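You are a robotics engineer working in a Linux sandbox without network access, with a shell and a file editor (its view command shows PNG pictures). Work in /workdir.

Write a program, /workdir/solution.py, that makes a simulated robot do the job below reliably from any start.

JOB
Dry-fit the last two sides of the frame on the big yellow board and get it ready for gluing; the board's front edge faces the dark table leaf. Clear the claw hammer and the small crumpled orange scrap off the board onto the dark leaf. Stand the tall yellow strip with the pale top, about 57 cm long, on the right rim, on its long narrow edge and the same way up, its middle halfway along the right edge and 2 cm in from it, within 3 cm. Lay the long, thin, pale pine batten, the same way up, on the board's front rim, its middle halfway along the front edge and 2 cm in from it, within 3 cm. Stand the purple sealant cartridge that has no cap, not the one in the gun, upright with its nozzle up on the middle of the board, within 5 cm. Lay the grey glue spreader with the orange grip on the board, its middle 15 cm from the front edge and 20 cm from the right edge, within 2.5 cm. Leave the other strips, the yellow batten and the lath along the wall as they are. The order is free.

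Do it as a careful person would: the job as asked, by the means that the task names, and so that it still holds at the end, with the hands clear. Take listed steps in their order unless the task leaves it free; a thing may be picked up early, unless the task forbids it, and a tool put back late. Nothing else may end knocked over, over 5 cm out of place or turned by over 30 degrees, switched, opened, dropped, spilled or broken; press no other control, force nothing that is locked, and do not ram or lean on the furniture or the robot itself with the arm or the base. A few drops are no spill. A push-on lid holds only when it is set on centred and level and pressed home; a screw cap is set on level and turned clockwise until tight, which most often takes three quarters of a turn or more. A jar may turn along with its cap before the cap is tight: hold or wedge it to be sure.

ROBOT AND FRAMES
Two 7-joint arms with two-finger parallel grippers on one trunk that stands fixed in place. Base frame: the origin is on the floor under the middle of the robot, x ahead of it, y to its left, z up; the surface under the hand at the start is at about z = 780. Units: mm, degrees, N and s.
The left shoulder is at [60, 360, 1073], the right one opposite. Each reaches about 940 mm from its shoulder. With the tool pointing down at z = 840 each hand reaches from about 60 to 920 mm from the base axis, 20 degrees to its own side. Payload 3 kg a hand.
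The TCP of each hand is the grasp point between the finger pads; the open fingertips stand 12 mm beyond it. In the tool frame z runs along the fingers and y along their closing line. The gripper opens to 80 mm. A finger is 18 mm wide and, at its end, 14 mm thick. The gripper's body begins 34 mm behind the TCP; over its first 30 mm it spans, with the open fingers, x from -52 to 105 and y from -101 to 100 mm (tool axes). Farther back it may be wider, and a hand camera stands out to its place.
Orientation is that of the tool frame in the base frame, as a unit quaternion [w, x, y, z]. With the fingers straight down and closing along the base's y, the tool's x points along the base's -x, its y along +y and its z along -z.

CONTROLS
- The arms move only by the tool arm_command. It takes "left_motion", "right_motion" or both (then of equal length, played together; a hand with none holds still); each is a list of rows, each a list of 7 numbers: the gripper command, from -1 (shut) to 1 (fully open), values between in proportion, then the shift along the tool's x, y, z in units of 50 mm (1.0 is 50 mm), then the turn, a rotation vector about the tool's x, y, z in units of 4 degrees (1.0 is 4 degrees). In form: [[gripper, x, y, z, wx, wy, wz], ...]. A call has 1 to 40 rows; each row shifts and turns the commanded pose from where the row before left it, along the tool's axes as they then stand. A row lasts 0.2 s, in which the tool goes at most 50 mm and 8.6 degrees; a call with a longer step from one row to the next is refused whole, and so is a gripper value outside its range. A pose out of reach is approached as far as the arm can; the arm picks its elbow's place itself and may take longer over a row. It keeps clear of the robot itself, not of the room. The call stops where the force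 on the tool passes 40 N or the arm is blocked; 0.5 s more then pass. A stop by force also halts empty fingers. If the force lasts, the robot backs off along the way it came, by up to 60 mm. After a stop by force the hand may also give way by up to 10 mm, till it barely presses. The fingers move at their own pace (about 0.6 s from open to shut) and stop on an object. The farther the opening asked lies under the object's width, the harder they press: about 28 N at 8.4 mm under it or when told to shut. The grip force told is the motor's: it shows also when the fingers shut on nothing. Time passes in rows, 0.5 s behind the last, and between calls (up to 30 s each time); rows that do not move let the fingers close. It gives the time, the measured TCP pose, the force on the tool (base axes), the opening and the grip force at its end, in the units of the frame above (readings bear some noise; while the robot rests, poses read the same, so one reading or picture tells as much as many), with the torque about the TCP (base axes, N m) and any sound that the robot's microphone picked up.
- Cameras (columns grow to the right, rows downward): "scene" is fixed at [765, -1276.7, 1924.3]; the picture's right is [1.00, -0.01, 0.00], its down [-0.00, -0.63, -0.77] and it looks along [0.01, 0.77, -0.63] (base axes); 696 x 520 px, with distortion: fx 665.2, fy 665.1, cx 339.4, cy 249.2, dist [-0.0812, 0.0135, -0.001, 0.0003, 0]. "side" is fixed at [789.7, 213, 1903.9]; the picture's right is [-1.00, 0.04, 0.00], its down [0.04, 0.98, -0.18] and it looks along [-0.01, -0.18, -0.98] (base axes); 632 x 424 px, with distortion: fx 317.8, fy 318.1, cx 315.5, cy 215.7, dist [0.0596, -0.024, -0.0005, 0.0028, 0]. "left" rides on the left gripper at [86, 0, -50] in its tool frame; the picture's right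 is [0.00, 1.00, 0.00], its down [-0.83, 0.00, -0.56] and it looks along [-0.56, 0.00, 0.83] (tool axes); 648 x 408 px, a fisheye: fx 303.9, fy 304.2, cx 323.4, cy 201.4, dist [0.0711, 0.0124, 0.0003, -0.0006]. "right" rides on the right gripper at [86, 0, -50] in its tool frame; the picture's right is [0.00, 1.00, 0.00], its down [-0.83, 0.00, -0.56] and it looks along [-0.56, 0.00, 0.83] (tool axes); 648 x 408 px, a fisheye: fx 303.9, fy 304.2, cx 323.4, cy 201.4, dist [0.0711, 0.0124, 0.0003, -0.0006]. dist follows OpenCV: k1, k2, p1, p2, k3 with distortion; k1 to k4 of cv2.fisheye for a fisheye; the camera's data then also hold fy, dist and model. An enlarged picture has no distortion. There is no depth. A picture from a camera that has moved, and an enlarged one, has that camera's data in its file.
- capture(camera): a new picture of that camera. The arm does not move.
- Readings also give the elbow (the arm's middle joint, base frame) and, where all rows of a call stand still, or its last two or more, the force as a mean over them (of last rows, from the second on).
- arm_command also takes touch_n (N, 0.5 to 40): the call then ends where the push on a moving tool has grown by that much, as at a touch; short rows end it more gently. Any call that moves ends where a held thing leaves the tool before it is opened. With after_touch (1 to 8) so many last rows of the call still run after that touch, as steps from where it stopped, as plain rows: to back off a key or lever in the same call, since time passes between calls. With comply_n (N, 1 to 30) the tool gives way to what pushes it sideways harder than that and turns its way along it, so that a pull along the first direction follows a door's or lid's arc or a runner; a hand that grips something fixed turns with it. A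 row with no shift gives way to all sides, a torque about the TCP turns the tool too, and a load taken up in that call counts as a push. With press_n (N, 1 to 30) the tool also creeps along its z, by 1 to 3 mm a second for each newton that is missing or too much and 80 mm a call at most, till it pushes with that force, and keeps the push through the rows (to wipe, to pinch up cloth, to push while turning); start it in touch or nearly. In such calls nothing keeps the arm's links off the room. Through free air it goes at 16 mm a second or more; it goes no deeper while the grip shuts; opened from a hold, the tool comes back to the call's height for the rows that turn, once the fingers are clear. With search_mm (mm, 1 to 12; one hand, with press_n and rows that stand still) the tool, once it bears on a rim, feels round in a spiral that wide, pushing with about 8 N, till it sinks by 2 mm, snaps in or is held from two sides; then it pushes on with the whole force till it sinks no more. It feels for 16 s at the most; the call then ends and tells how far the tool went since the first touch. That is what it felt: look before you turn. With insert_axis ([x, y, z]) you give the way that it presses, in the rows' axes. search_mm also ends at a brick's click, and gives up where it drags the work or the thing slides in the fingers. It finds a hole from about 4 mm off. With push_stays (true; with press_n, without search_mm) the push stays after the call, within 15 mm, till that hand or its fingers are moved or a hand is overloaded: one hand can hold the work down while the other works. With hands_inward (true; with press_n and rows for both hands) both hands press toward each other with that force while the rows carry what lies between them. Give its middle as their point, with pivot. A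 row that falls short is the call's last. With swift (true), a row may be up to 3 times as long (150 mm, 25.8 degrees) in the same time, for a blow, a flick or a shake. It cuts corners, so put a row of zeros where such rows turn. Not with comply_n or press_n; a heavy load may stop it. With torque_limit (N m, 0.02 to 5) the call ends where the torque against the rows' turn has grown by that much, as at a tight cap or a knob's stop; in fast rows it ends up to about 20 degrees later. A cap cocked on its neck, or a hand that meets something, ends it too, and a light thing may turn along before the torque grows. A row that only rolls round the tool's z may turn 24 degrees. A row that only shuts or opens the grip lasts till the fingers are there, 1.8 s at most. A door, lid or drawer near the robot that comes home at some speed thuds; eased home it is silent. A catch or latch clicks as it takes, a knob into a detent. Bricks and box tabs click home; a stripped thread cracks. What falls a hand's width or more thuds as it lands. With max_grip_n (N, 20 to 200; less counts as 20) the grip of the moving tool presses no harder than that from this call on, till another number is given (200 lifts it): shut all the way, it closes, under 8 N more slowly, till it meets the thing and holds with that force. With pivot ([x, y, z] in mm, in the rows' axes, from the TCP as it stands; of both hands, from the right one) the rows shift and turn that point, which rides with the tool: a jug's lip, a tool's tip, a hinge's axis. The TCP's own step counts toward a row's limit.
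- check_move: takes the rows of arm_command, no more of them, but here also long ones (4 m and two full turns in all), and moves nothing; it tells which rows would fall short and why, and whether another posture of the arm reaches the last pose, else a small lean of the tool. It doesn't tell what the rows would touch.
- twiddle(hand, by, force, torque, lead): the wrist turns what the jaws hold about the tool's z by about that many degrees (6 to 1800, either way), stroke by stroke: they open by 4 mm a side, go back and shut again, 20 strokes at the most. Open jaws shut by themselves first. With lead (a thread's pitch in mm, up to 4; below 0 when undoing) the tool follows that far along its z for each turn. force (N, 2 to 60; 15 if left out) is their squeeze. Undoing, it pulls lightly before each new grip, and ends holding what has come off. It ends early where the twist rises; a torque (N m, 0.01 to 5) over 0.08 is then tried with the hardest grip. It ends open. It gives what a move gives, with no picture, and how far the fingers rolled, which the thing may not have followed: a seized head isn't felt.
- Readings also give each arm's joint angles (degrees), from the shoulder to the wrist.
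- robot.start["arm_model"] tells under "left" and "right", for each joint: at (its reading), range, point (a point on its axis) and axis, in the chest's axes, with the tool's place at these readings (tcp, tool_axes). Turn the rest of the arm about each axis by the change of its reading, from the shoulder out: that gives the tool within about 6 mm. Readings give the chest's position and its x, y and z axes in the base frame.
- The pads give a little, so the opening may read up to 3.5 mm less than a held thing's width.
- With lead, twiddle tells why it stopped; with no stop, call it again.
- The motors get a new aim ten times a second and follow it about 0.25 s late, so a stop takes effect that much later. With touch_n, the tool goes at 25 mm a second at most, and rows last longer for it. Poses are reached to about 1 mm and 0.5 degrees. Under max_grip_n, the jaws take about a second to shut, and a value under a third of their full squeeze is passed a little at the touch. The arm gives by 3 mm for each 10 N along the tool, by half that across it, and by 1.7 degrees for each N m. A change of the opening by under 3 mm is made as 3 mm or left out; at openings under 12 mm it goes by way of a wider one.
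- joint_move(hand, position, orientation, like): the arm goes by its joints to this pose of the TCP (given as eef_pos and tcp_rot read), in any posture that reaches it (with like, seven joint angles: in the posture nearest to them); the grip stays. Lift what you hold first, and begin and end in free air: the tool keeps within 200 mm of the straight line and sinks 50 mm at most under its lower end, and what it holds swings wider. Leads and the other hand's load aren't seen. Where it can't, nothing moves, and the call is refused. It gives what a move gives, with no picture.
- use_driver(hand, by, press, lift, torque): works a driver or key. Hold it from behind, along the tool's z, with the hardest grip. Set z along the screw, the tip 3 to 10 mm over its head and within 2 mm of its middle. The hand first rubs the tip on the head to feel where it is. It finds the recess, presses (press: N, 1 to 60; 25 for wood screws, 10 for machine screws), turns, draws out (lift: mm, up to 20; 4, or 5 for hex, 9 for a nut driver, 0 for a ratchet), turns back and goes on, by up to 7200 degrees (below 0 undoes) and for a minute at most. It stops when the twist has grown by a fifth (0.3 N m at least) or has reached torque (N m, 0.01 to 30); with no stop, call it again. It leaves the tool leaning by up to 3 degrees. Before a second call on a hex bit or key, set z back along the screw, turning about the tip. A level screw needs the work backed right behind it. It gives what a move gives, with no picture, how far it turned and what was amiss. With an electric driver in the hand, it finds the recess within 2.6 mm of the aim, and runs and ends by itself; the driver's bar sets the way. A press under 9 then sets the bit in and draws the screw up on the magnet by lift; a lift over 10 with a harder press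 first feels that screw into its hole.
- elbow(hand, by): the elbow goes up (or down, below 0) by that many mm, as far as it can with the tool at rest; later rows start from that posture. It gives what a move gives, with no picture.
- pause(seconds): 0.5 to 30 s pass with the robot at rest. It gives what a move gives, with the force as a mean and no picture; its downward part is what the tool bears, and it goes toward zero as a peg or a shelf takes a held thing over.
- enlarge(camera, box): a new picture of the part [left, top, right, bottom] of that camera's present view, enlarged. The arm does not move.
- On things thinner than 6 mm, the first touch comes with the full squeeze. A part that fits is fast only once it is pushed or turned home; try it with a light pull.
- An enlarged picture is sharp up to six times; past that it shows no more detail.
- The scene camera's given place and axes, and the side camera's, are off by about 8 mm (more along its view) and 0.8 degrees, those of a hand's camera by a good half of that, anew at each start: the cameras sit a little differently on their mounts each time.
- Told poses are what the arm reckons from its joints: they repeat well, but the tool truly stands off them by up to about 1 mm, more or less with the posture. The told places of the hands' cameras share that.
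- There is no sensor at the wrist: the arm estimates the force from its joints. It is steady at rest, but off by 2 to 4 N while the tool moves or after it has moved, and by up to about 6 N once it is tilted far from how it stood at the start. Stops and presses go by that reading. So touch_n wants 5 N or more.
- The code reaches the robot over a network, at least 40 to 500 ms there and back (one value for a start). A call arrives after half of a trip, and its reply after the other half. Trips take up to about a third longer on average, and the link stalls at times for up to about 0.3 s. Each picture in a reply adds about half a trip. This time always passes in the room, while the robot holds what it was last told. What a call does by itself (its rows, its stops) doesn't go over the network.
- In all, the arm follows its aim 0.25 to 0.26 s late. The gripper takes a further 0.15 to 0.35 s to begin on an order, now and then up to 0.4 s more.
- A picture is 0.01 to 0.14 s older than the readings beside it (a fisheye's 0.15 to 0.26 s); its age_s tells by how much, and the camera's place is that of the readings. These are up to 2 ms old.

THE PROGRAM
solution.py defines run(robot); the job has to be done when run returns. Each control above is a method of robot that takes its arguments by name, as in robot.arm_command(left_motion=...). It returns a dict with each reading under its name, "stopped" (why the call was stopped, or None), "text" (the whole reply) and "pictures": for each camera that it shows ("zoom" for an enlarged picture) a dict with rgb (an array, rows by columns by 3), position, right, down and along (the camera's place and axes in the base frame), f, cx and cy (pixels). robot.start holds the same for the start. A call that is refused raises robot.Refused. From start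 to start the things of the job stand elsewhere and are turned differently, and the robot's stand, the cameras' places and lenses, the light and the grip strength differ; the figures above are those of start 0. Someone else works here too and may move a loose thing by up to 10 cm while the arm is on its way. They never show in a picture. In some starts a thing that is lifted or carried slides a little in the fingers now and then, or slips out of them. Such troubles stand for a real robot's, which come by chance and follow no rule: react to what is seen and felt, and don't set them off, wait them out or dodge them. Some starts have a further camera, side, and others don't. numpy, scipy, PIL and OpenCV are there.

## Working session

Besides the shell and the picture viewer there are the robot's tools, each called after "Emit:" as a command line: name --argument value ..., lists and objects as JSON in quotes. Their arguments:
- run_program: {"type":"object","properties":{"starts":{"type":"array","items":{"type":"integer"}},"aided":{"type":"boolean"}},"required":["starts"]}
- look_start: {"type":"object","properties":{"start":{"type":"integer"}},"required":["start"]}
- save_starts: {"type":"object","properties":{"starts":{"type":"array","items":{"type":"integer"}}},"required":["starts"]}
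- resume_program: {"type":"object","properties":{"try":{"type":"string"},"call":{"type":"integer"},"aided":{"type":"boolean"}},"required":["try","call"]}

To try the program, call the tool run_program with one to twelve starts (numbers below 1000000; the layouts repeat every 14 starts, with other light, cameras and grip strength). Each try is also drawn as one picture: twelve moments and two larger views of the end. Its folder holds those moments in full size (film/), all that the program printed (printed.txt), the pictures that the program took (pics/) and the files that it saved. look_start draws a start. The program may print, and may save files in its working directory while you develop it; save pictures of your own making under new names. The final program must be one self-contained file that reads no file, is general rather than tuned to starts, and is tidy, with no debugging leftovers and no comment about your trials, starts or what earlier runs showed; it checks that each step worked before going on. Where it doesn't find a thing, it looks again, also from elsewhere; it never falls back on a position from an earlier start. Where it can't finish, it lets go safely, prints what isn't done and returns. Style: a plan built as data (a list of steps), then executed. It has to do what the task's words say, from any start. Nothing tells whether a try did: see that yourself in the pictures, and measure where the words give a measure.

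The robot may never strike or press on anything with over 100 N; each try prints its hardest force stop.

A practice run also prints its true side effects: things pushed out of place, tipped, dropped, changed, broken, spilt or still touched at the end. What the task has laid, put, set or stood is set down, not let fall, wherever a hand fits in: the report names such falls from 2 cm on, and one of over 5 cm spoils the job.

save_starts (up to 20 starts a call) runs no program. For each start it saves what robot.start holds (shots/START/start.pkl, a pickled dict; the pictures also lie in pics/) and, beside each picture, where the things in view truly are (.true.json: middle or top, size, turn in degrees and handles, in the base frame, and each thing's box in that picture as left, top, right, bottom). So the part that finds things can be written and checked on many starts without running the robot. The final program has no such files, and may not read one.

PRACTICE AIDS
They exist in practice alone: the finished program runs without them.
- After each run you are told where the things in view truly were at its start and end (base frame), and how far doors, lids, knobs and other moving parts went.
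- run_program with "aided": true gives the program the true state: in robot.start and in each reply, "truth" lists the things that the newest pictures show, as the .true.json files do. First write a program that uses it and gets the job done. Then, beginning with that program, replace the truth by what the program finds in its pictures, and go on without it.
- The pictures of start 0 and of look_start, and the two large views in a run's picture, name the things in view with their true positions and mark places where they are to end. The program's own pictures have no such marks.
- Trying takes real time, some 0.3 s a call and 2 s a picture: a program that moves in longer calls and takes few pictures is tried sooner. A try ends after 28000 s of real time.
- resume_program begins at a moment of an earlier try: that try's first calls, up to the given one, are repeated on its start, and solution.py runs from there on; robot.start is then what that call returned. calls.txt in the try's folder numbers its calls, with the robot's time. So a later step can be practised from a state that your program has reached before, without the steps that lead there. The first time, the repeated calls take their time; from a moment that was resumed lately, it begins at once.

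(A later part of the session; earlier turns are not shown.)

Emit:
run_program --starts '[420007,420001,640113,71234,305555,888880,19019,560560,237771,700705,951232,44448]'

```text
start 420007: the program ran to its end; ended at 561 s after 222 calls; force stops 0; side effects: none; picture: runs/030_start420007/film.png
truly, at the start (base frame, mm): claw hammer middle [783.0, 167.0, 798.0], turned -129.0 degrees; dark table leaf top [429.0, 300.0, 780.0], turned -90.0 degrees; creased film scrap middle [945.0, 260.0, 789.0], its own corners [[925.0, 273.0, 784.0], [938.0, 237.0, 784.0], [965.0, 247.0, 784.0], [952.0, 283.0, 784.0]], 82% lying open; yellow frame strip middle [899.0, 308.0, 810.0], turned 176.0 degrees; right rim strip on the yellow board top [872.0, -118.0, 784.0], turned -90.0 degrees; thin pine batten middle [909.0, 47.0, 797.0], turned -157.0 degrees; front rim on the yellow board top [633.0, 261.0, 784.0], turned -90.0 degrees; sealant cartridge middle [855.0, -173.0, 803.0], turned -94.0 degrees; yellow board top [872.0, 261.0, 784.0], turned -90.0 degrees; plastic glue spreader middle [493.0, -313.0, 787.0], turned 67.0 degrees; red nozzle cap middle [616.0, -324.0, 808.0], turned -180.0 degrees; washer middle [875.0, -285.0, 827.0], turned -90.0 degrees; washer middle [899.0, -255.0, 827.0], turned -90.0 degrees; nut middle [885.0, -330.0, 830.0], turned -70.0 degrees; desk stand drawer middle [900.0, -302.0, 798.0], slid to 0.0 (shut 0.0, open 100.0); wing nut middle [918.0, -346.0, 836.0], turned -30.0 degrees
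truly, at the end (base frame, mm): claw hammer middle [425.0, 423.0, 794.0], turned -90.0 degrees; dark table leaf top [429.0, 300.0, 780.0], turned -90.0 degrees; creased film scrap middle [431.0, 696.0, 786.0], its own corners [[430.0, 681.0, 780.0], [438.0, 685.0, 781.0], [431.0, 712.0, 780.0], [423.0, 708.0, 781.0]], 20% lying open; yellow frame strip middle [865.0, -115.0, 804.0], turned 0.0 degrees; right rim strip on the yellow board top [873.0, -118.0, 784.0], turned -90.0 degrees; thin pine batten middle [632.0, 264.0, 791.0], turned -90.0 degrees; front rim on the yellow board top [633.0, 260.0, 784.0], turned -90.0 degrees; sealant cartridge middle [873.0, 260.0, 941.0], turned 53.0 degrees; yellow board top [873.0, 260.0, 784.0], turned -90.0 degrees; plastic glue spreader middle [765.0, 58.0, 791.0], turned 58.0 degrees; gun trigger middle [551.0, -650.0, 800.0], turned to -0.0 degrees (shut 0.0, open 26.0); caulking gun middle [567.0, -568.0, 802.0], turned 90.0 degrees; gun push rod middle [617.0, -700.0, 809.0], slid to 0.0 (shut -40.0, open 150.0); gun release tab middle [632.0, -707.0, 811.0], turned to -0.0 degrees (shut 0.0, open 18.0); loaded sealant cartridge middle [617.0, -475.0, 808.0], turned -180.0 degrees; short chipboard strip middle [703.0, 673.0, 808.0], turned 180.0 degrees
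truly, parts that move: desk stand drawer slides from 0 (shut) to 100 (open) mm: 0 at the start, 0 to 0 on the way, 0 at the end; gun trigger turns from 0 (shut) to 26 (open) degrees: -0 at the start, -0 to -0 on the way, -0 at the end; gun push rod slides from -40 (shut) to 150 (open) mm: 0 at the start, 0 to 0 on the way, 0 at the end; gun release tab turns from 0 (shut) to 18 (open) degrees: -0 at the start, -0 to -0 on the way, -0 at the end; left clip handle turns from 0 (shut) to 142 (open) degrees: 0 at the start, 0 to 0 on the way, 0 at the end; right clip handle turns from 0 (shut) to 142 (open) degrees: 0 at the start, 0 to 0 on the way, 0 at the end; first started nail slides from 0 (shut) to 21 (open) mm: 0 at the start, 0 to 0 on the way, 0 at the end
Done: clear the hammer onto the leaf.
Done: take the cartridge away from the right rim.
Done: set the strip aside, so that it and the batten need not cross.
Done: clear the scrap onto the leaf.
Done: lay the batten on the front rim.
Done: stand the strip on the right rim.
Done: lay the spreader on the board.
Done: stand the cartridge on the middle of the board.

start 420001: the program ran to its end; ended at 656 s after 252 calls; force stops 0; side effects: none; picture: runs/030_start420001/film.png
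truly, at the start (base frame, mm): claw hammer middle [783.0, 67.0, 798.0], turned -129.0 degrees; dark table leaf top [429.0, 200.0, 780.0], turned -90.0 degrees; creased film scrap middle [945.0, 160.0, 789.0], its own corners [[925.0, 173.0, 784.0], [938.0, 137.0, 784.0], [965.0, 147.0, 784.0], [952.0, 183.0, 784.0]], 82% lying open; yellow frame strip middle [899.0, 208.0, 810.0], turned 176.0 degrees; right rim strip on the yellow board top [872.0, -218.0, 784.0], turned -90.0 degrees; thin pine batten middle [909.0, -53.0, 797.0], turned -157.0 degrees; front rim on the yellow board top [633.0, 161.0, 784.0], turned -90.0 degrees; sealant cartridge middle [855.0, -273.0, 803.0], turned -94.0 degrees; yellow board top [872.0, 161.0, 784.0], turned -90.0 degrees; plastic glue spreader middle [554.0, -191.0, 787.0], turned -165.0 degrees; red nozzle cap middle [616.0, -424.0, 808.0], turned -180.0 degrees; washer middle [875.0, -385.0, 827.0], turned -90.0 degrees
truly, at the end (base frame, mm): claw hammer middle [399.0, 361.0, 794.0], turned -90.0 degrees; dark table leaf top [429.0, 200.0, 780.0], turned -90.0 degrees; creased film scrap middle [421.0, 691.0, 786.0], its own corners [[437.0, 688.0, 781.0], [433.0, 692.0, 781.0], [408.0, 701.0, 780.0], [409.0, 685.0, 781.0]], 24% lying open; yellow frame strip middle [873.0, -216.0, 804.0], turned 0.0 degrees; right rim strip on the yellow board top [872.0, -218.0, 784.0], turned -90.0 degrees; thin pine batten middle [633.0, 161.0, 791.0], turned -90.0 degrees; front rim on the yellow board top [633.0, 161.0, 784.0], turned -90.0 degrees; sealant cartridge middle [873.0, 160.0, 941.0], turned 46.0 degrees; yellow board top [872.0, 160.0, 784.0], turned -90.0 degrees; plastic glue spreader middle [762.0, -40.0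, 791.0], turned 60.0 degrees; gun trigger middle [551.0, -750.0, 800.0], turned to -0.0 degrees (shut 0.0, open 26.0); caulking gun middle [567.0, -668.0, 802.0], turned 90.0 degrees; loaded sealant cartridge middle [617.0, -575.0, 808.0], turned -180.0 degrees; gun push rod middle [617.0, -800.0, 809.0], slid to 0.0 (shut -40.0, open 150.0); gun release tab middle [632.0, -807.0, 811.0], turned to -0.0 degrees (shut 0.0, open 18.0); red nozzle cap middle [616.0, -424.0, 808.0], turned -180.0 degrees
truly, parts that move: gun trigger turns from 0 (shut) to 26 (open) degrees: -0 at the start, -0 to -0 on the way, -0 at the end; gun push rod slides from -40 (shut) to 150 (open) mm: 0 at the start, 0 to 0 on the way, 0 at the end; gun release tab turns from 0 (shut) to 18 (open) degrees: -0 at the start, -0 to -0 on the way, -0 at the end; desk stand drawer slides from 0 (shut) to 100 (open) mm: 0 at the start, 0 to 0 on the way, 0 at the end; left clip handle turns from 0 (shut) to 142 (open) degrees: 0 at the start, 0 to 0 on the way, 0 at the end; right clip handle turns from 0 (shut) to 142 (open) degrees: 0 at the start, 0 to 0 on the way, 0 at the end
Trying again to make room: the fingers missed the spreader.
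Done: clear the hammer onto the leaf.
Done: take the cartridge away from the right rim.
Done: set the strip aside, so that it and the batten need not cross.
Done: clear the scrap onto the leaf.
Done: lay the batten on the front rim.
Done: stand the strip on the right rim.
Done: lay the spreader on the board.
Done: stand the cartridge on the middle of the board.

start 640113: the program ran to its end; ended at 569 s after 216 calls; force stops 0; side effects: none; picture: runs/030_start640113/film.png
truly, at the start (base frame, mm): claw hammer middle [733.0, 117.0, 798.0], turned -129.0 degrees; dark table leaf top [379.0, 250.0, 780.0], turned -90.0 degrees; creased film scrap middle [895.0, 210.0, 789.0], its own corners [[875.0, 223.0, 784.0], [888.0, 187.0, 784.0], [915.0, 197.0, 784.0], [902.0, 233.0, 784.0]], 82% lying open; yellow frame strip middle [849.0, 258.0, 810.0], turned 176.0 degrees; right rim strip on the yellow board top [822.0, -168.0, 784.0], turned -90.0 degrees; thin pine batten middle [859.0, -3.0, 797.0], turned -157.0 degrees; front rim on the yellow board top [583.0, 211.0, 784.0], turned -90.0 degrees; sealant cartridge middle [805.0, -223.0, 803.0], turned -94.0 degrees; yellow board top [822.0, 211.0, 784.0], turned -90.0 degrees; plastic glue spreader middle [457.0, -128.0, 787.0], turned 80.0 degrees; red nozzle cap middle [566.0, -374.0, 808.0], turned -180.0 degrees; washer middle [825.0, -335.0, 827.0], turned -90.0 degrees; washer middle [849.0, -305.0, 827.0], turned -90.0 degrees; nut middle [835.0, -380.0, 830.0], turned -70.0 degrees; desk stand drawer middle [850.0, -352.0, 798.0], slid to 0.0 (shut 0.0, open 100.0); wing nut middle [868.0, -396.0, 836.0], turned -30.0 degrees
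truly, at the end (base frame, mm): claw hammer middle [349.0, 422.0, 794.0], turned -90.0 degrees; dark table leaf top [379.0, 250.0, 780.0], turned -90.0 degrees; creased film scrap middle [379.0, 689.0, 786.0], its own corners [[375.0, 675.0, 780.0], [386.0, 677.0, 781.0], [382.0, 704.0, 781.0], [377.0, 702.0, 780.0]], 19% lying open; yellow frame strip middle [825.0, -166.0, 804.0], turned 0.0 degrees; right rim strip on the yellow board top [823.0, -168.0, 784.0], turned -90.0 degrees; thin pine batten middle [582.0, 212.0, 791.0], turned -89.0 degrees; front rim on the yellow board top [583.0, 210.0, 784.0], turned -90.0 degrees; sealant cartridge middle [823.0, 211.0, 941.0], turned 49.0 degrees; yellow board top [822.0, 211.0, 784.0], turned -90.0 degrees; plastic glue spreader middle [716.0, 9.0, 791.0], turned 88.0 degrees; gun trigger middle [501.0, -700.0, 800.0], turned to -0.0 degrees (shut 0.0, open 26.0); caulking gun middle [517.0, -618.0, 802.0], turned 90.0 degrees; loaded sealant cartridge middle [567.0, -525.0, 808.0], turned -180.0 degrees; gun push rod middle [567.0, -750.0, 809.0], slid to 0.0 (shut -40.0, open 150.0); gun release tab middle [582.0, -757.0, 811.0], turned to -0.0 degrees (shut 0.0, open 18.0); short chipboard strip middle [653.0, 623.0, 808.0], turned 180.0 degrees
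truly, parts that move: desk stand drawer slides from 0 (shut) to 100 (open) mm: 0 at the start, 0 to 0 on the way, 0 at the end; gun trigger turns from 0 (shut) to 26 (open) degrees: -0 at the start, -0 to -0 on the way, -0 at the end; gun push rod slides from -40 (shut) to 150 (open) mm: 0 at the start, 0 to 0 on the way, 0 at the end; gun release tab turns from 0 (shut) to 18 (open) degrees: -0 at the start, -0 to -0 on the way, -0 at the end; left clip handle turns from 0 (shut) to 142 (open) degrees: 0 at the start, 0 to 0 on the way, 0 at the end; right clip handle turns from 0 (shut) to 142 (open) degrees: 0 at the start, 0 to 0 on the way, 0 at the end
Done: clear the hammer onto the leaf.
Done: take the cartridge away from the right rim.
Done: set the strip aside, so that it and the batten need not cross.
Done: clear the scrap onto the leaf.
Done: lay the batten on the front rim.
Done: stand the strip on the right rim.
Done: lay the spreader on the board.
Done: stand the cartridge on the middle of the board.

start 71234: the program ran to its end; ended at 542 s after 212 calls; force stops 0; side effects: none; picture: runs/030_start71234/film.png
truly, at the start (base frame, mm): claw hammer middle [733.0, 167.0, 798.0], turned -129.0 degrees; dark table leaf top [379.0, 300.0, 780.0], turned -90.0 degrees; creased film scrap middle [895.0, 260.0, 789.0], its own corners [[875.0, 273.0, 784.0], [889.0, 237.0, 784.0], [915.0, 247.0, 784.0], [902.0, 283.0, 784.0]], 82% lying open; yellow frame strip middle [849.0, 308.0, 810.0], turned 176.0 degrees; right rim strip on the yellow board top [822.0, -118.0, 784.0], turned -90.0 degrees; thin pine batten middle [859.0, 47.0, 797.0], turned -157.0 degrees; front rim on the yellow board top [583.0, 260.0, 784.0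], turned -90.0 degrees; sealant cartridge middle [805.0, -173.0, 803.0], turned -94.0 degrees; yellow board top [823.0, 260.0, 784.0], turned -90.0 degrees; plastic glue spreader middle [477.0, -219.0, 787.0], turned -90.0 degrees; red nozzle cap middle [566.0, -324.0, 808.0], turned -180.0 degrees; washer middle [825.0, -285.0, 827.0], turned -90.0 degrees; washer middle [849.0, -255.0, 827.0], turned -90.0 degrees; nut middle [835.0, -330.0, 830.0], turned -70.0 degrees; wing nut middle [868.0, -346.0, 836.0], turned -30.0 degrees; desk stand drawer middle [850.0, -302.0, 798.0], slid to 0.0 (shut 0.0, open 100.0)
truly, at the end (base frame, mm): claw hammer middle [374.0, 422.0, 794.0], turned -90.0 degrees; dark table leaf top [379.0, 300.0, 780.0], turned -90.0 degrees; creased film scrap middle [379.0, 687.0, 786.0], its own corners [[378.0, 672.0, 780.0], [384.0, 674.0, 781.0], [380.0, 701.0, 780.0], [376.0, 700.0, 780.0]], 18% lying open; yellow frame strip middle [826.0, -114.0, 804.0], turned 0.0 degrees; right rim strip on the yellow board top [822.0, -118.0, 784.0], turned -90.0 degrees; thin pine batten middle [583.0, 263.0, 791.0], turned -90.0 degrees; front rim on the yellow board top [583.0, 260.0, 784.0], turned -90.0 degrees; sealant cartridge middle [824.0, 260.0, 942.0], turned 52.0 degrees; yellow board top [823.0, 260.0, 784.0], turned -90.0 degrees; plastic glue spreader middle [710.0, 59.0, 791.0], turned -90.0 degrees; gun trigger middle [501.0, -650.0, 800.0], turned to -0.0 degrees (shut 0.0, open 26.0); caulking gun middle [517.0, -568.0, 802.0], turned 90.0 degrees; gun push rod middle [567.0, -700.0, 809.0], slid to 0.0 (shut -40.0, open 150.0); gun release tab middle [582.0, -708.0, 811.0], turned to -0.0 degrees (shut 0.0, open 18.0);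 loaded sealant cartridge middle [567.0, -476.0, 808.0], turned -180.0 degrees; short chipboard strip middle [653.0, 673.0, 808.0], turned 180.0 degrees
truly, parts that move: desk stand drawer slides from 0 (shut) to 100 (open) mm: 0 at the start, 0 to 0 on the way, 0 at the end; gun trigger turns from 0 (shut) to 26 (open) degrees: -0 at the start, -0 to -0 on the way, -0 at the end; gun push rod slides from -40 (shut) to 150 (open) mm: 0 at the start, 0 to 0 on the way, 0 at the end; gun release tab turns from 0 (shut) to 18 (open) degrees: -0 at the start, -0 to -0 on the way, -0 at the end; left clip handle turns from 0 (shut) to 142 (open) degrees: 0 at the start, 0 to 0 on the way, 0 at the end; right clip handle turns from 0 (shut) to 142 (open) degrees: 0 at the start, 0 to 0 on the way, 0 at the end; first started nail slides from 0 (shut) to 21 (open) mm: 0 at the start, 0 to 0 on the way, 0 at the end
Done: clear the hammer onto the leaf.
Done: take the cartridge away from the right rim.
Done: set the strip aside, so that it and the batten need not cross.
Done: clear the scrap onto the leaf.
Done: lay the batten on the front rim.
Done: stand the strip on the right rim.
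Done: lay the spreader on the board.
Done: stand the cartridge on the middle of the board.

start 305555: the program ran to its end; ended at 574 s after 218 calls; force stops 0; side effects: none; picture: runs/030_start305555/film.png
truly, at the start (base frame, mm): claw hammer middle [733.0, 117.0, 798.0], turned -129.0 degrees; dark table leaf top [379.0, 250.0, 780.0], turned -90.0 degrees; creased film scrap middle [895.0, 210.0, 789.0], its own corners [[875.0, 223.0, 784.0], [889.0, 187.0, 784.0], [915.0, 197.0, 784.0], [902.0, 233.0, 784.0]], 82% lying open; yellow frame strip middle [849.0, 258.0, 810.0], turned 176.0 degrees; right rim strip on the yellow board top [822.0, -168.0, 784.0], turned -90.0 degrees; thin pine batten middle [859.0, -3.0, 797.0], turned -157.0 degrees; front rim on the yellow board top [583.0, 210.0, 784.0], turned -90.0 degrees; sealant cartridge middle [805.0, -223.0, 803.0], turned -94.0 degrees; yellow board top [823.0, 210.0, 784.0], turned -90.0 degrees; plastic glue spreader middle [457.0, -128.0, 787.0], turned 80.0 degrees; red nozzle cap middle [566.0, -374.0, 808.0], turned -180.0 degrees; washer middle [825.0, -335.0, 827.0], turned -90.0 degrees; washer middle [849.0, -305.0, 827.0], turned -90.0 degrees; nut middle [835.0, -380.0, 830.0], turned -70.0 degrees; desk stand drawer middle [850.0, -352.0, 798.0], slid to 0.0 (shut 0.0, open 100.0); loaded sealant cartridge middle [567.0, -526.0, 808.0], turned -180.0 degrees
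truly, at the end (base frame, mm): claw hammer middle [378.0, 425.0, 794.0], turned -91.0 degrees; dark table leaf top [379.0, 250.0, 780.0], turned -90.0 degrees; creased film scrap middle [384.0, 690.0, 786.0], its own corners [[380.0, 676.0, 780.0], [385.0, 677.0, 780.0], [386.0, 705.0, 780.0], [382.0, 703.0, 780.0]], 16% lying open; yellow frame strip middle [817.0, -167.0, 804.0], turned 0.0 degrees; right rim strip on the yellow board top [822.0, -168.0, 784.0], turned -90.0 degrees; thin pine batten middle [584.0, 210.0, 791.0], turned -90.0 degrees; front rim on the yellow board top [583.0, 210.0, 784.0], turned -90.0 degrees; sealant cartridge middle [824.0, 209.0, 941.0], turned 49.0 degrees; yellow board top [823.0, 210.0, 784.0], turned -90.0 degrees; plastic glue spreader middle [711.0, 10.0, 791.0], turned 90.0 degrees; gun trigger middle [501.0, -700.0, 800.0], turned to -0.0 degrees (shut 0.0, open 26.0); caulking gun middle [517.0, -618.0, 802.0], turned 90.0 degrees; loaded sealant cartridge middle [567.0, -526.0, 808.0], turned -180.0 degrees; gun push rod middle [567.0, -750.0, 809.0], slid to 0.0 (shut -40.0, open 150.0); gun release tab middle [582.0, -758.0, 811.0], turned to -0.0 degrees (shut 0.0, open 18.0); short chipboard strip middle [653.0, 623.0, 808.0], turned 180.0 degrees
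truly, parts that move: desk stand drawer slides from 0 (shut) to 100 (open) mm: 0 at the start, 0 to 0 on the way, 0 at the end; gun trigger turns from 0 (shut) to 26 (open) degrees: -0 at the start, -0 to -0 on the way, -0 at the end; gun push rod slides from -40 (shut) to 150 (open) mm: 0 at the start, 0 to 0 on the way, 0 at the end; gun release tab turns from 0 (shut) to 18 (open) degrees: -0 at the start, -0 to -0 on the way, -0 at the end; left clip handle turns from 0 (shut) to 142 (open) degrees: 0 at the start, 0 to 0 on the way, 0 at the end; right clip handle turns from 0 (shut) to 142 (open) degrees: 0 at the start, 0 to 0 on the way, 0 at the end
Done: clear the hammer onto the leaf.
Done: take the cartridge away from the right rim.
Done: set the strip aside, so that it and the batten need not cross.
Done: clear the scrap onto the leaf.
Done: lay the batten on the front rim.
Done: stand the strip on the right rim.
Done: lay the spreader on the board.
Done: stand the cartridge on the middle of the board.

start 888880: the program ran to its end; ended at 621 s after 243 calls; force stops 0; side effects: none; picture: runs/030_start888880/film.png
truly, at the start (base frame, mm): claw hammer middle [733.0, 167.0, 798.0], turned -129.0 degrees; dark table leaf top [378.0, 300.0, 780.0], turned -90.0 degrees; creased film scrap middle [895.0, 260.0, 789.0], its own corners [[875.0, 273.0, 784.0], [888.0, 237.0, 784.0], [915.0, 247.0, 784.0], [902.0, 283.0, 784.0]], 82% lying open; yellow frame strip middle [849.0, 308.0, 810.0], turned 176.0 degrees; right rim strip on the yellow board top [822.0, -118.0, 784.0], turned -90.0 degrees; thin pine batten middle [859.0, 47.0, 797.0], turned -157.0 degrees; front rim on the yellow board top [583.0, 261.0, 784.0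], turned -90.0 degrees; sealant cartridge middle [805.0, -173.0, 803.0], turned -94.0 degrees; yellow board top [822.0, 261.0, 784.0], turned -90.0 degrees; plastic glue spreader middle [482.0, -96.0, 787.0], turned 88.0 degrees; red nozzle cap middle [566.0, -324.0, 808.0], turned -180.0 degrees; washer middle [825.0, -285.0, 827.0], turned -90.0 degrees; washer middle [849.0, -255.0, 827.0], turned -90.0 degrees; nut middle [835.0, -330.0, 830.0], turned -70.0 degrees; desk stand drawer middle [850.0, -302.0, 798.0], slid to 0.0 (shut 0.0, open 100.0); wing nut middle [868.0, -346.0, 836.0], turned -30.0 degrees
truly, at the end (base frame, mm): claw hammer middle [350.0, 420.0, 794.0], turned -90.0 degrees; dark table leaf top [378.0, 300.0, 780.0], turned -90.0 degrees; creased film scrap middle [379.0, 689.0, 786.0], its own corners [[375.0, 674.0, 780.0], [383.0, 675.0, 780.0], [382.0, 703.0, 780.0], [376.0, 702.0, 780.0]], 23% lying open; yellow frame strip middle [825.0, -116.0, 804.0], turned 0.0 degrees; right rim strip on the yellow board top [823.0, -118.0, 784.0], turned -90.0 degrees; thin pine batten middle [583.0, 262.0, 791.0], turned -90.0 degrees; front rim on the yellow board top [583.0, 261.0, 784.0], turned -90.0 degrees; sealant cartridge middle [823.0, 262.0, 942.0], turned 53.0 degrees; yellow board top [823.0, 261.0, 784.0], turned -90.0 degrees; plastic glue spreader middle [713.0, 57.0, 791.0], turned 30.0 degrees; gun trigger middle [501.0, -650.0, 800.0], turned to -0.0 degrees (shut 0.0, open 26.0); caulking gun middle [517.0, -568.0, 802.0], turned 90.0 degrees; gun push rod middle [567.0, -700.0, 809.0], slid to 0.0 (shut -40.0, open 150.0); gun release tab middle [582.0, -707.0, 811.0], turned to -0.0 degrees (shut 0.0, open 18.0); loaded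 sealant cartridge middle [567.0, -475.0, 808.0], turned -180.0 degrees; short chipboard strip middle [653.0, 673.0, 808.0], turned 180.0 degrees
truly, parts that move: desk stand drawer slides from 0 (shut) to 100 (open) mm: 0 at the start, 0 to 0 on the way, 0 at the end; gun trigger turns from 0 (shut) to 26 (open) degrees: -0 at the start, -0 to -0 on the way, -0 at the end; gun push rod slides from -40 (shut) to 150 (open) mm: 0 at the start, 0 to 0 on the way, 0 at the end; gun release tab turns from 0 (shut) to 18 (open) degrees: -0 at the start, -0 to -0 on the way, -0 at the end; left clip handle turns from 0 (shut) to 142 (open) degrees: 0 at the start, 0 to 0 on the way, 0 at the end; right clip handle turns from 0 (shut) to 142 (open) degrees: 0 at the start, 0 to 0 on the way, 0 at the end
Done: clear the hammer onto the leaf.
Done: take the cartridge away from the right rim.
Done: set the strip aside, so that it and the batten need not cross.
Done: clear the scrap onto the leaf.
Done: lay the batten on the front rim.
Done: stand the strip on the right rim.
Done: lay the spreader on the board.
Done: stand the cartridge on the middle of the board.

start 19019: the program ran to its end; ended at 564 s after 213 calls; force stops 0; side effects: none; picture: runs/030_start19019/film.png
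truly, at the start (base frame, mm): claw hammer middle [783.0, 167.0, 798.0], turned -129.0 degrees; dark table leaf top [429.0, 300.0, 780.0], turned -90.0 degrees; creased film scrap middle [945.0, 260.0, 789.0], its own corners [[925.0, 273.0, 784.0], [939.0, 237.0, 784.0], [965.0, 247.0, 784.0], [952.0, 283.0, 784.0]], 82% lying open; yellow frame strip middle [899.0, 308.0, 810.0], turned 176.0 degrees; right rim strip on the yellow board top [872.0, -118.0, 784.0], turned -90.0 degrees; thin pine batten middle [909.0, 47.0, 797.0], turned -157.0 degrees; front rim on the yellow board top [633.0, 260.0, 784.0], turned -90.0 degrees; sealant cartridge middle [855.0, -173.0, 803.0], turned -94.0 degrees; yellow board top [873.0, 260.0, 784.0], turned -90.0 degrees; plastic glue spreader middle [493.0, -313.0, 787.0], turned 67.0 degrees; red nozzle cap middle [616.0, -324.0, 808.0], turned -180.0 degrees; loaded sealant cartridge middle [617.0, -476.0, 808.0], turned -180.0 degrees
truly, at the end (base frame, mm): claw hammer middle [461.0, 423.0, 794.0], turned 90.0 degrees; dark table leaf top [429.0, 300.0, 780.0], turned -90.0 degrees; creased film scrap middle [433.0, 693.0, 786.0], its own corners [[434.0, 677.0, 780.0], [441.0, 683.0, 781.0], [431.0, 708.0, 780.0], [427.0, 704.0, 780.0]], 18% lying open; yellow frame strip middle [872.0, -117.0, 804.0], turned -1.0 degrees; right rim strip on the yellow board top [873.0, -118.0, 784.0], turned -90.0 degrees; thin pine batten middle [633.0, 263.0, 791.0], turned -90.0 degrees; front rim on the yellow board top [633.0, 260.0, 784.0], turned -90.0 degrees; sealant cartridge middle [873.0, 262.0, 942.0], turned 53.0 degrees; yellow board top [873.0, 260.0, 784.0], turned -90.0 degrees; plastic glue spreader middle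 [765.0, 58.0, 791.0], turned 60.0 degrees; gun trigger middle [551.0, -650.0, 800.0], turned to -0.0 degrees (shut 0.0, open 26.0); caulking gun middle [567.0, -568.0, 802.0], turned 90.0 degrees; gun push rod middle [617.0, -700.0, 809.0], slid to 0.0 (shut -40.0, open 150.0); gun release tab middle [632.0, -708.0, 811.0], turned to -0.0 degrees (shut 0.0, open 18.0); loaded sealant cartridge middle [617.0, -476.0, 808.0], turned -180.0 degrees; short chipboard strip middle [703.0, 673.0, 808.0], turned 180.0 degrees
truly, parts that move: gun trigger turns from 0 (shut) to 26 (open) degrees: -0 at the start, -0 to -0 on the way, -0 at the end; gun push rod slides from -40 (shut) to 150 (open) mm: 0 at the start, 0 to 0 on the way, 0 at the end; gun release tab turns from 0 (shut) to 18 (open) degrees: -0 at the start, -0 to -0 on the way, -0 at the end; desk stand drawer slides from 0 (shut) to 100 (open) mm: 0 at the start, 0 to 0 on the way, 0 at the end; left clip handle turns from 0 (shut) to 142 (open) degrees: 0 at the start, 0 to 0 on the way, 0 at the end; right clip handle turns from 0 (shut) to 142 (open) degrees: 0 at the start, 0 to 0 on the way, 0 at the end; first started nail slides from 0 (shut) to 21 (open) mm: 0 at the start, 0 to 0 on the way, 0 at the end
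Done: clear the hammer onto the leaf.
Done: take the cartridge away from the right rim.
Done: set the strip aside, so that it and the batten need not cross.
Done: clear the scrap onto the leaf.
Done: lay the batten on the front rim.
Done: stand the strip on the right rim.
Done: lay the spreader on the board.
Done: stand the cartridge on the middle of the board.

start 560560: the program ran to its end; ended at 899 s after 332 calls; force stops 0; side effects: plastic glue spreader was let fall 4 cm into its place; picture: runs/030_start560560/film.png
truly, at the start (base frame, mm): claw hammer middle [733.0, 67.0, 798.0], turned -129.0 degrees; dark table leaf top [379.0, 200.0, 780.0], turned -90.0 degrees; creased film scrap middle [895.0, 160.0, 789.0], its own corners [[875.0, 173.0, 784.0], [888.0, 137.0, 784.0], [915.0, 147.0, 784.0], [902.0, 183.0, 784.0]], 82% lying open; yellow frame strip middle [849.0, 208.0, 810.0], turned 176.0 degrees; right rim strip on the yellow board top [822.0, -218.0, 784.0], turned -90.0 degrees; thin pine batten middle [859.0, -53.0, 797.0], turned -157.0 degrees; front rim on the yellow board top [583.0, 160.0, 784.0], turned -90.0 degrees; sealant cartridge middle [805.0, -273.0, 803.0], turned -94.0 degrees; yellow board top [823.0, 160.0, 784.0], turned -90.0 degrees; plastic glue spreader middle [463.0, -222.0, 787.0], turned -95.0 degrees; red nozzle cap middle [566.0, -424.0, 808.0], turned -180.0 degrees; yellow board middle [823.0, 160.0, 782.0], turned -90.0 degrees; short chipboard strip middle [653.0, 573.0, 808.0], turned 180.0 degrees; washer middle [825.0, -385.0, 827.0], turned -90.0 degrees; washer middle [849.0, -355.0, 827.0], turned -90.0 degrees; nut middle [835.0, -430.0, 830.0], turned -70.0 degrees
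truly, at the end (base frame, mm): claw hammer middle [374.0, 360.0, 794.0], turned -90.0 degrees; dark table leaf top [379.0, 200.0, 780.0], turned -90.0 degrees; creased film scrap middle [377.0, 691.0, 786.0], its own corners [[381.0, 676.0, 780.0], [388.0, 683.0, 781.0], [372.0, 705.0, 780.0], [366.0, 700.0, 781.0]], 22% lying open; yellow frame strip middle [845.0, 56.0, 804.0], turned 57.0 degrees; right rim strip on the yellow board top [823.0, -218.0, 784.0], turned -90.0 degrees; thin pine batten middle [582.0, 162.0, 791.0], turned -90.0 degrees; front rim on the yellow board top [583.0, 160.0, 784.0], turned -90.0 degrees; sealant cartridge middle [823.0, 161.0, 941.0], turned 46.0 degrees; yellow board top [823.0, 160.0, 784.0], turned -90.0 degrees; plastic glue spreader middle [712.0, -40.0, 791.0], turned -92.0 degrees; gun trigger middle [501.0, -750.0, 800.0], turned to -0.0 degrees (shut 0.0, open 26.0); caulking gun middle [517.0, -668.0, 802.0], turned 90.0 degrees; loaded sealant cartridge middle [567.0, -576.0, 808.0], turned -180.0 degrees; gun push rod middle [567.0, -800.0, 809.0], slid to 0.0 (shut -40.0, open 150.0); gun release tab middle [582.0, -808.0, 811.0], turned to -0.0 degrees (shut 0.0, open 18.0); short chipboard strip middle [653.0, 573.0, 808.0], turned 180.0 degrees
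truly, parts that move: gun trigger turns from 0 (shut) to 26 (open) degrees: -0 at the start, -0 to -0 on the way, -0 at the end; gun push rod slides from -40 (shut) to 150 (open) mm: 0 at the start, 0 to 0 on the way, 0 at the end; gun release tab turns from 0 (shut) to 18 (open) degrees: -0 at the start, -0 to -0 on the way, -0 at the end; desk stand drawer slides from 0 (shut) to 100 (open) mm: 0 at the start, 0 to 0 on the way, 0 at the end; left clip handle turns from 0 (shut) to 142 (open) degrees: 0 at the start, 0 to 0 on the way, 0 at the end; right clip handle turns from 0 (shut) to 142 (open) degrees: 0 at the start, 0 to 0 on the way, 0 at the end
Trying again to lay the spreader on the board: the fingers missed the spreader.
Trying again to lay the spreader on the board: the left hand did not arrive (out of reach).
Trying again to lay the spreader on the board: the left hand did not arrive (out of reach).
Trying again to lay the spreader on the board: the left hand did not arrive (out of reach).
Trying again to lay the spreader on the board: the left hand did not arrive (out of reach).
Trying again to lay the spreader on the board: the left hand did not arrive (out of reach).
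Trying again to lay the spreader on the board: the left hand did not arrive (out of reach).
Trying again to lay the spreader on the board: the left hand did not arrive (out of reach).
Trying again to lay the spreader on the board: the left hand did not arrive (out of reach).
Done: clear the hammer onto the leaf.
Done: take the cartridge away from the right rim.
Done: set the strip aside, so that it and the batten need not cross.
Done: clear the scrap onto the leaf.
Done: lay the batten on the front rim.
NOT DONE: stand the strip on the right rim.
Done: lay the spreader on the board.
Done: stand the cartridge on the middle of the board.

start 237771: the program ran to its end; ended at 563 s after 229 calls; force stops 0; side effects: none; picture: runs/030_start237771/film.png
truly, at the start (base frame, mm): claw hammer middle [683.0, 117.0, 798.0], turned -129.0 degrees; dark table leaf top [329.0, 250.0, 780.0], turned -90.0 degrees; creased film scrap middle [845.0, 210.0, 789.0], its own corners [[825.0, 223.0, 784.0], [839.0, 187.0, 784.0], [865.0, 197.0, 784.0], [852.0, 233.0, 784.0]], 82% lying open; yellow frame strip middle [799.0, 258.0, 810.0], turned 176.0 degrees; right rim strip on the yellow board top [772.0, -168.0, 784.0], turned -90.0 degrees; thin pine batten middle [809.0, -3.0, 797.0], turned -157.0 degrees; front rim on the yellow board top [533.0, 210.0, 784.0], turned -90.0 degrees; sealant cartridge middle [755.0, -223.0, 803.0], turned -94.0 degrees; yellow board top [773.0, 210.0, 784.0], turned -90.0 degrees; plastic glue spreader middle [454.0, -281.0, 787.0], turned -67.0 degrees; red nozzle cap middle [516.0, -374.0, 808.0], turned -180.0 degrees; washer middle [775.0, -335.0, 827.0], turned -90.0 degrees; washer middle [799.0, -305.0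, 827.0], turned -90.0 degrees; yellow board middle [773.0, 210.0, 782.0], turned -90.0 degrees; short chipboard strip middle [603.0, 623.0, 808.0], turned 180.0 degrees; nut middle [785.0, -380.0, 830.0], turned -70.0 degrees
truly, at the end (base frame, mm): claw hammer middle [347.0, 342.0, 794.0], turned -103.0 degrees; dark table leaf top [329.0, 250.0, 780.0], turned -90.0 degrees; creased film scrap middle [331.0, 690.0, 786.0], its own corners [[337.0, 676.0, 780.0], [341.0, 681.0, 780.0], [325.0, 704.0, 780.0], [321.0, 699.0, 781.0]], 19% lying open; yellow frame strip middle [771.0, -167.0, 804.0], turned 0.0 degrees; right rim strip on the yellow board top [773.0, -168.0, 784.0], turned -90.0 degrees; thin pine batten middle [533.0, 212.0, 791.0], turned -89.0 degrees; front rim on the yellow board top [533.0, 210.0, 784.0], turned -90.0 degrees; sealant cartridge middle [774.0, 211.0, 942.0], turned 51.0 degrees; yellow board top [773.0, 210.0, 784.0], turned -90.0 degrees; plastic glue spreader middle [658.0, 9.0, 791.0], turned -60.0 degrees; gun trigger middle [451.0, -700.0, 800.0], turned to -0.0 degrees (shut 0.0, open 26.0); caulking gun middle [467.0, -618.0, 802.0], turned 90.0 degrees; loaded sealant cartridge middle [517.0, -526.0, 808.0], turned -180.0 degrees; gun push rod middle [517.0, -750.0, 809.0], slid to 0.0 (shut -40.0, open 150.0); gun release tab middle [532.0, -758.0, 811.0], turned to -0.0 degrees (shut 0.0, open 18.0); short chipboard strip middle [603.0, 623.0, 808.0], turned 180.0 degrees
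truly, parts that move: gun trigger turns from 0 (shut) to 26 (open) degrees: -0 at the start, -0 to -0 on the way, -0 at the end; gun push rod slides from -40 (shut) to 150 (open) mm: 0 at the start, 0 to 0 on the way, 0 at the end; gun release tab turns from 0 (shut) to 18 (open) degrees: -0 at the start, -0 to -0 on the way, -0 at the end; desk stand drawer slides from 0 (shut) to 100 (open) mm: 0 at the start, 0 to 0 on the way, 0 at the end; left clip handle turns from 0 (shut) to 142 (open) degrees: 0 at the start, 0 to 0 on the way, 0 at the end; right clip handle turns from 0 (shut) to 142 (open) degrees: 0 at the start, 0 to 0 on the way, 0 at the end; first started nail slides from 0 (shut) to 21 (open) mm: 0 at the start, 0 to 0 on the way, 0 at the end
Trying again to clear the hammer onto the leaf: the right hand did not arrive (stopped in row 30 (right hand): the held thing left the tool; the commanded pose is now the measured one).
Trying again to lay the spreader on the board: the left hand did not arrive (stopped in row 21 (left hand): the held thing left the tool; the commanded pose is now the measured one).
Done: clear the hammer onto the leaf.
Done: take the cartridge away from the right rim.
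Done: set the strip aside, so that it and the batten need not cross.
Done: clear the scrap onto the leaf.
Done: lay the batten on the front rim.
Done: stand the strip on the right rim.
Done: lay the spreader on the board.
Done: stand the cartridge on the middle of the board.

start 700705: the program ran to its end; ended at 623 s after 214 calls; force stops 0; side effects: none; picture: runs/030_start700705/film.png
truly, at the start (base frame, mm): claw hammer middle [733.0, 117.0, 798.0], turned -129.0 degrees; dark table leaf top [379.0, 250.0, 780.0], turned -90.0 degrees; creased film scrap middle [895.0, 210.0, 789.0], its own corners [[875.0, 223.0, 784.0], [889.0, 187.0, 784.0], [915.0, 197.0, 784.0], [902.0, 233.0, 784.0]], 82% lying open; yellow frame strip middle [849.0, 258.0, 810.0], turned 176.0 degrees; right rim strip on the yellow board top [822.0, -168.0, 784.0], turned -90.0 degrees; thin pine batten middle [859.0, -3.0, 797.0], turned -157.0 degrees; front rim on the yellow board top [583.0, 210.0, 784.0], turned -90.0 degrees; sealant cartridge middle [805.0, -223.0, 803.0], turned -94.0 degrees; yellow board top [823.0, 210.0, 784.0], turned -90.0 degrees; plastic glue spreader middle [457.0, -128.0, 787.0], turned 80.0 degrees; washer middle [825.0, -335.0, 827.0], turned -90.0 degrees; washer middle [849.0, -305.0, 827.0], turned -90.0 degrees; red nozzle cap middle [566.0, -374.0, 808.0], turned -180.0 degrees; nut middle [835.0, -380.0, 830.0], turned -70.0 degrees; yellow board middle [823.0, 210.0, 782.0], turned -90.0 degrees; left clip handle middle [931.0, -364.0, 872.0], turned to 0.0 degrees (shut 0.0, open 142.0)
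truly, at the end (base frame, mm): claw hammer middle [349.0, 422.0, 794.0], turned -91.0 degrees; dark table leaf top [379.0, 250.0, 780.0], turned -90.0 degrees; creased film scrap middle [382.0, 688.0, 786.0], its own corners [[380.0, 674.0, 780.0], [388.0, 676.0, 780.0], [381.0, 703.0, 780.0], [376.0, 701.0, 781.0]], 17% lying open; yellow frame strip middle [825.0, -165.0, 804.0], turned 0.0 degrees; right rim strip on the yellow board top [822.0, -168.0, 784.0], turned -90.0 degrees; thin pine batten middle [582.0, 212.0, 791.0], turned -90.0 degrees; front rim on the yellow board top [583.0, 210.0, 784.0], turned -90.0 degrees; sealant cartridge middle [825.0, 210.0, 942.0], turned 49.0 degrees; yellow board top [823.0, 210.0, 784.0], turned -90.0 degrees; plastic glue spreader middle [714.0, 10.0, 791.0], turned 90.0 degrees; gun trigger middle [501.0, -700.0, 800.0], turned to -0.0 degrees (shut 0.0, open 26.0); caulking gun middle [517.0, -618.0, 802.0], turned 90.0 degrees; loaded sealant cartridge middle [567.0, -526.0, 808.0], turned -180.0 degrees; gun push rod middle [567.0, -750.0, 809.0], slid to 0.0 (shut -40.0, open 150.0); gun release tab middle [582.0, -758.0, 811.0], turned to -0.0 degrees (shut 0.0, open 18.0); short chipboard strip middle [653.0, 623.0, 808.0], turned 180.0 degrees
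truly, parts that move: left clip handle turns from 0 (shut) to 142 (open) degrees: 0 at the start, 0 to 0 on the way, 0 at the end; gun trigger turns from 0 (shut) to 26 (open) degrees: -0 at the start, -0 to -0 on the way, -0 at the end; gun push rod slides from -40 (shut) to 150 (open) mm: 0 at the start, 0 to 0 on the way, 0 at the end; gun release tab turns from 0 (shut) to 18 (open) degrees: -0 at the start, -0 to -0 on the way, -0 at the end; desk stand drawer slides from 0 (shut) to 100 (open) mm: 0 at the start, 0 to 0 on the way, 0 at the end; right clip handle turns from 0 (shut) to 142 (open) degrees: 0 at the start, 0 to 0 on the way, 0 at the end
Done: clear the hammer onto the leaf.
Done: take the cartridge away from the right rim.
Done: set the strip aside, so that it and the batten need not cross.
Done: clear the scrap onto the leaf.
Done: lay the batten on the front rim.
Done: stand the strip on the right rim.
Done: lay the spreader on the board.
Done: stand the cartridge on the middle of the board.

start 951232: the program ran to its end; ended at 596 s after 228 calls; force stops 0; side effects: none; picture: runs/030_start951232/film.png
truly, at the start (base frame, mm): claw hammer middle [733.0, 167.0, 798.0], turned -129.0 degrees; dark table leaf top [379.0, 300.0, 780.0], turned -90.0 degrees; creased film scrap middle [895.0, 260.0, 789.0], its own corners [[875.0, 273.0, 784.0], [889.0, 237.0, 784.0], [915.0, 247.0, 784.0], [902.0, 283.0, 784.0]], 82% lying open; yellow frame strip middle [849.0, 308.0, 810.0], turned 176.0 degrees; right rim strip on the yellow board top [822.0, -118.0, 784.0], turned -90.0 degrees; thin pine batten middle [859.0, 47.0, 797.0], turned -157.0 degrees; front rim on the yellow board top [583.0, 260.0, 784.0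], turned -90.0 degrees; sealant cartridge middle [805.0, -173.0, 803.0], turned -94.0 degrees; yellow board top [823.0, 260.0, 784.0], turned -90.0 degrees; plastic glue spreader middle [477.0, -219.0, 787.0], turned -90.0 degrees; red nozzle cap middle [566.0, -324.0, 808.0], turned -180.0 degrees; washer middle [825.0, -285.0, 827.0], turned -90.0 degrees; washer middle [849.0, -255.0, 827.0], turned -90.0 degrees; nut middle [835.0, -330.0, 830.0], turned -70.0 degrees; loaded sealant cartridge middle [567.0, -476.0, 808.0], turned -180.0 degrees; desk stand drawer middle [850.0, -302.0, 798.0], slid to 0.0 (shut 0.0, open 100.0)
truly, at the end (base frame, mm): claw hammer middle [377.0, 420.0, 794.0], turned -90.0 degrees; dark table leaf top [379.0, 300.0, 780.0], turned -90.0 degrees; creased film scrap middle [382.0, 686.0, 786.0], its own corners [[379.0, 671.0, 780.0], [389.0, 674.0, 781.0], [384.0, 701.0, 780.0], [377.0, 699.0, 780.0]], 21% lying open; yellow frame strip middle [814.0, -117.0, 804.0], turned 0.0 degrees; right rim strip on the yellow board top [822.0, -118.0, 784.0], turned -90.0 degrees; thin pine batten middle [583.0, 260.0, 791.0], turned -90.0 degrees; front rim on the yellow board top [583.0, 260.0, 784.0], turned -90.0 degrees; sealant cartridge middle [824.0, 259.0, 942.0], turned 52.0 degrees; yellow board top [823.0, 260.0, 784.0], turned -90.0 degrees; plastic glue spreader middle [711.0, 61.0, 791.0], turned 180.0 degrees; gun trigger middle [501.0, -650.0, 800.0], turned to -0.0 degrees (shut 0.0, open 26.0); caulking gun middle [517.0, -568.0, 802.0], turned 90.0 degrees; gun push rod middle [567.0, -700.0, 809.0], slid to 0.0 (shut -40.0, open 150.0); gun release tab middle [582.0, -708.0, 811.0], turned to -0.0 degrees (shut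 0.0, open 18.0); loaded sealant cartridge middle [567.0, -476.0, 808.0], turned -180.0 degrees; short chipboard strip middle [653.0, 673.0, 808.0], turned 180.0 degrees
truly, parts that move: desk stand drawer slides from 0 (shut) to 100 (open) mm: 0 at the start, 0 to 0 on the way, 0 at the end; gun trigger turns from 0 (shut) to 26 (open) degrees: -0 at the start, -0 to -0 on the way, -0 at the end; gun push rod slides from -40 (shut) to 150 (open) mm: 0 at the start, 0 to 0 on the way, 0 at the end; gun release tab turns from 0 (shut) to 18 (open) degrees: -0 at the start, -0 to -0 on the way, -0 at the end; left clip handle turns from 0 (shut) to 142 (open) degrees: 0 at the start, 0 to 0 on the way, 0 at the end; right clip handle turns from 0 (shut) to 142 (open) degrees: 0 at the start, 0 to 0 on the way, 0 at the end; first started nail slides from 0 (shut) to 21 (open) mm: 0 at the start, 0 to 0 on the way, 0 at the end
Trying again to lay the spreader on the board: the left hand did not arrive (stopped in row 6 (left hand): the held thing left the tool; the commanded pose is now the measured one).
Done: clear the hammer onto the leaf.
Done: take the cartridge away from the right rim.
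Done: set the strip aside, so that it and the batten need not cross.
Done: clear the scrap onto the leaf.
Done: lay the batten on the front rim.
Done: stand the strip on the right rim.
Done: lay the spreader on the board.
Done: stand the cartridge on the middle of the board.

start 44448: the program ran to its end; ended at 531 s after 211 calls; force stops 0; side effects: none; picture: runs/030_start44448/film.png
truly, at the start (base frame, mm): claw hammer middle [733.0, 167.0, 798.0], turned -129.0 degrees; dark table leaf top [379.0, 300.0, 780.0], turned -90.0 degrees; creased film scrap middle [895.0, 260.0, 789.0], its own corners [[875.0, 273.0, 784.0], [889.0, 237.0, 784.0], [915.0, 247.0, 784.0], [902.0, 283.0, 784.0]], 82% lying open; yellow frame strip middle [849.0, 308.0, 810.0], turned 176.0 degrees; right rim strip on the yellow board top [822.0, -118.0, 784.0], turned -90.0 degrees; thin pine batten middle [859.0, 47.0, 797.0], turned -157.0 degrees; front rim on the yellow board top [583.0, 260.0, 784.0], turned -90.0 degrees; sealant cartridge middle [805.0, -173.0, 803.0], turned -94.0 degrees; yellow board top [823.0, 260.0, 784.0], turned -90.0 degrees; plastic glue spreader middle [440.0, -22.0, 787.0], turned 176.0 degrees; red nozzle cap middle [566.0, -324.0, 808.0], turned -180.0 degrees; yellow board middle [823.0, 260.0, 782.0], turned -90.0 degrees; short chipboard strip middle [653.0, 673.0, 808.0], turned 180.0 degrees; washer middle [825.0, -285.0, 827.0], turned -90.0 degrees; washer middle [849.0, -255.0, 827.0], turned -90.0 degrees; nut middle [835.0, -330.0, 830.0], turned -70.0 degrees
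truly, at the end (base frame, mm): claw hammer middle [384.0, 420.0, 794.0], turned 90.0 degrees; dark table leaf top [379.0, 300.0, 780.0], turned -90.0 degrees; creased film scrap middle [381.0, 691.0, 786.0], its own corners [[377.0, 677.0, 780.0], [384.0, 678.0, 780.0], [384.0, 706.0, 780.0], [377.0, 705.0, 780.0]], 15% lying open; yellow frame strip middle [826.0, -116.0, 804.0], turned 0.0 degrees; right rim strip on the yellow board top [822.0, -118.0, 784.0], turned -90.0 degrees; thin pine batten middle [582.0, 263.0, 791.0], turned -90.0 degrees; front rim on the yellow board top [583.0, 260.0, 784.0], turned -90.0 degrees; sealant cartridge middle [824.0, 261.0, 942.0], turned 53.0 degrees; yellow board top [823.0, 260.0, 784.0], turned -90.0 degrees; plastic glue spreader middle [710.0, 65.0, 791.0], turned -179.0 degrees; gun trigger middle [501.0, -650.0, 800.0], turned to -0.0 degrees (shut 0.0, open 26.0); caulking gun middle [517.0, -568.0, 802.0], turned 90.0 degrees; gun push rod middle [567.0, -700.0, 809.0], slid to 0.0 (shut -40.0, open 150.0); gun release tab middle [582.0, -708.0, 811.0], turned to -0.0 degrees (shut 0.0, open 18.0); loaded sealant cartridge middle [567.0, -476.0, 808.0], turned -180.0 degrees; short chipboard strip middle [653.0, 673.0, 808.0], turned 180.0 degrees
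truly, parts that move: gun trigger turns from 0 (shut) to 26 (open) degrees: -0 at the start, -0 to -0 on the way, -0 at the end; gun push rod slides from -40 (shut) to 150 (open) mm: 0 at the start, 0 to 0 on the way, 0 at the end; gun release tab turns from 0 (shut) to 18 (open) degrees: -0 at the start, -0 to -0 on the way, -0 at the end; desk stand drawer slides from 0 (shut) to 100 (open) mm: 0 at the start, 0 to 0 on the way, 0 at the end; left clip handle turns from 0 (shut) to 142 (open) degrees: 0 at the start, 0 to 0 on the way, 0 at the end; right clip handle turns from 0 (shut) to 142 (open) degrees: 0 at the start, 0 to 0 on the way, 0 at the end; cartridge piston slides from 0 (shut) to 107 (open) mm: 0 at the start, 0 to 0 on the way, 0 at the end
Done: clear the hammer onto the leaf.
Done: take the cartridge away from the right rim.
Done: set the strip aside, so that it and the batten need not cross.
Done: clear the scrap onto the leaf.
Done: lay the batten on the front rim.
Done: stand the strip on the right rim.
Done: lay the spreader on the board.
Done: stand the cartridge on the middle of the board.
```

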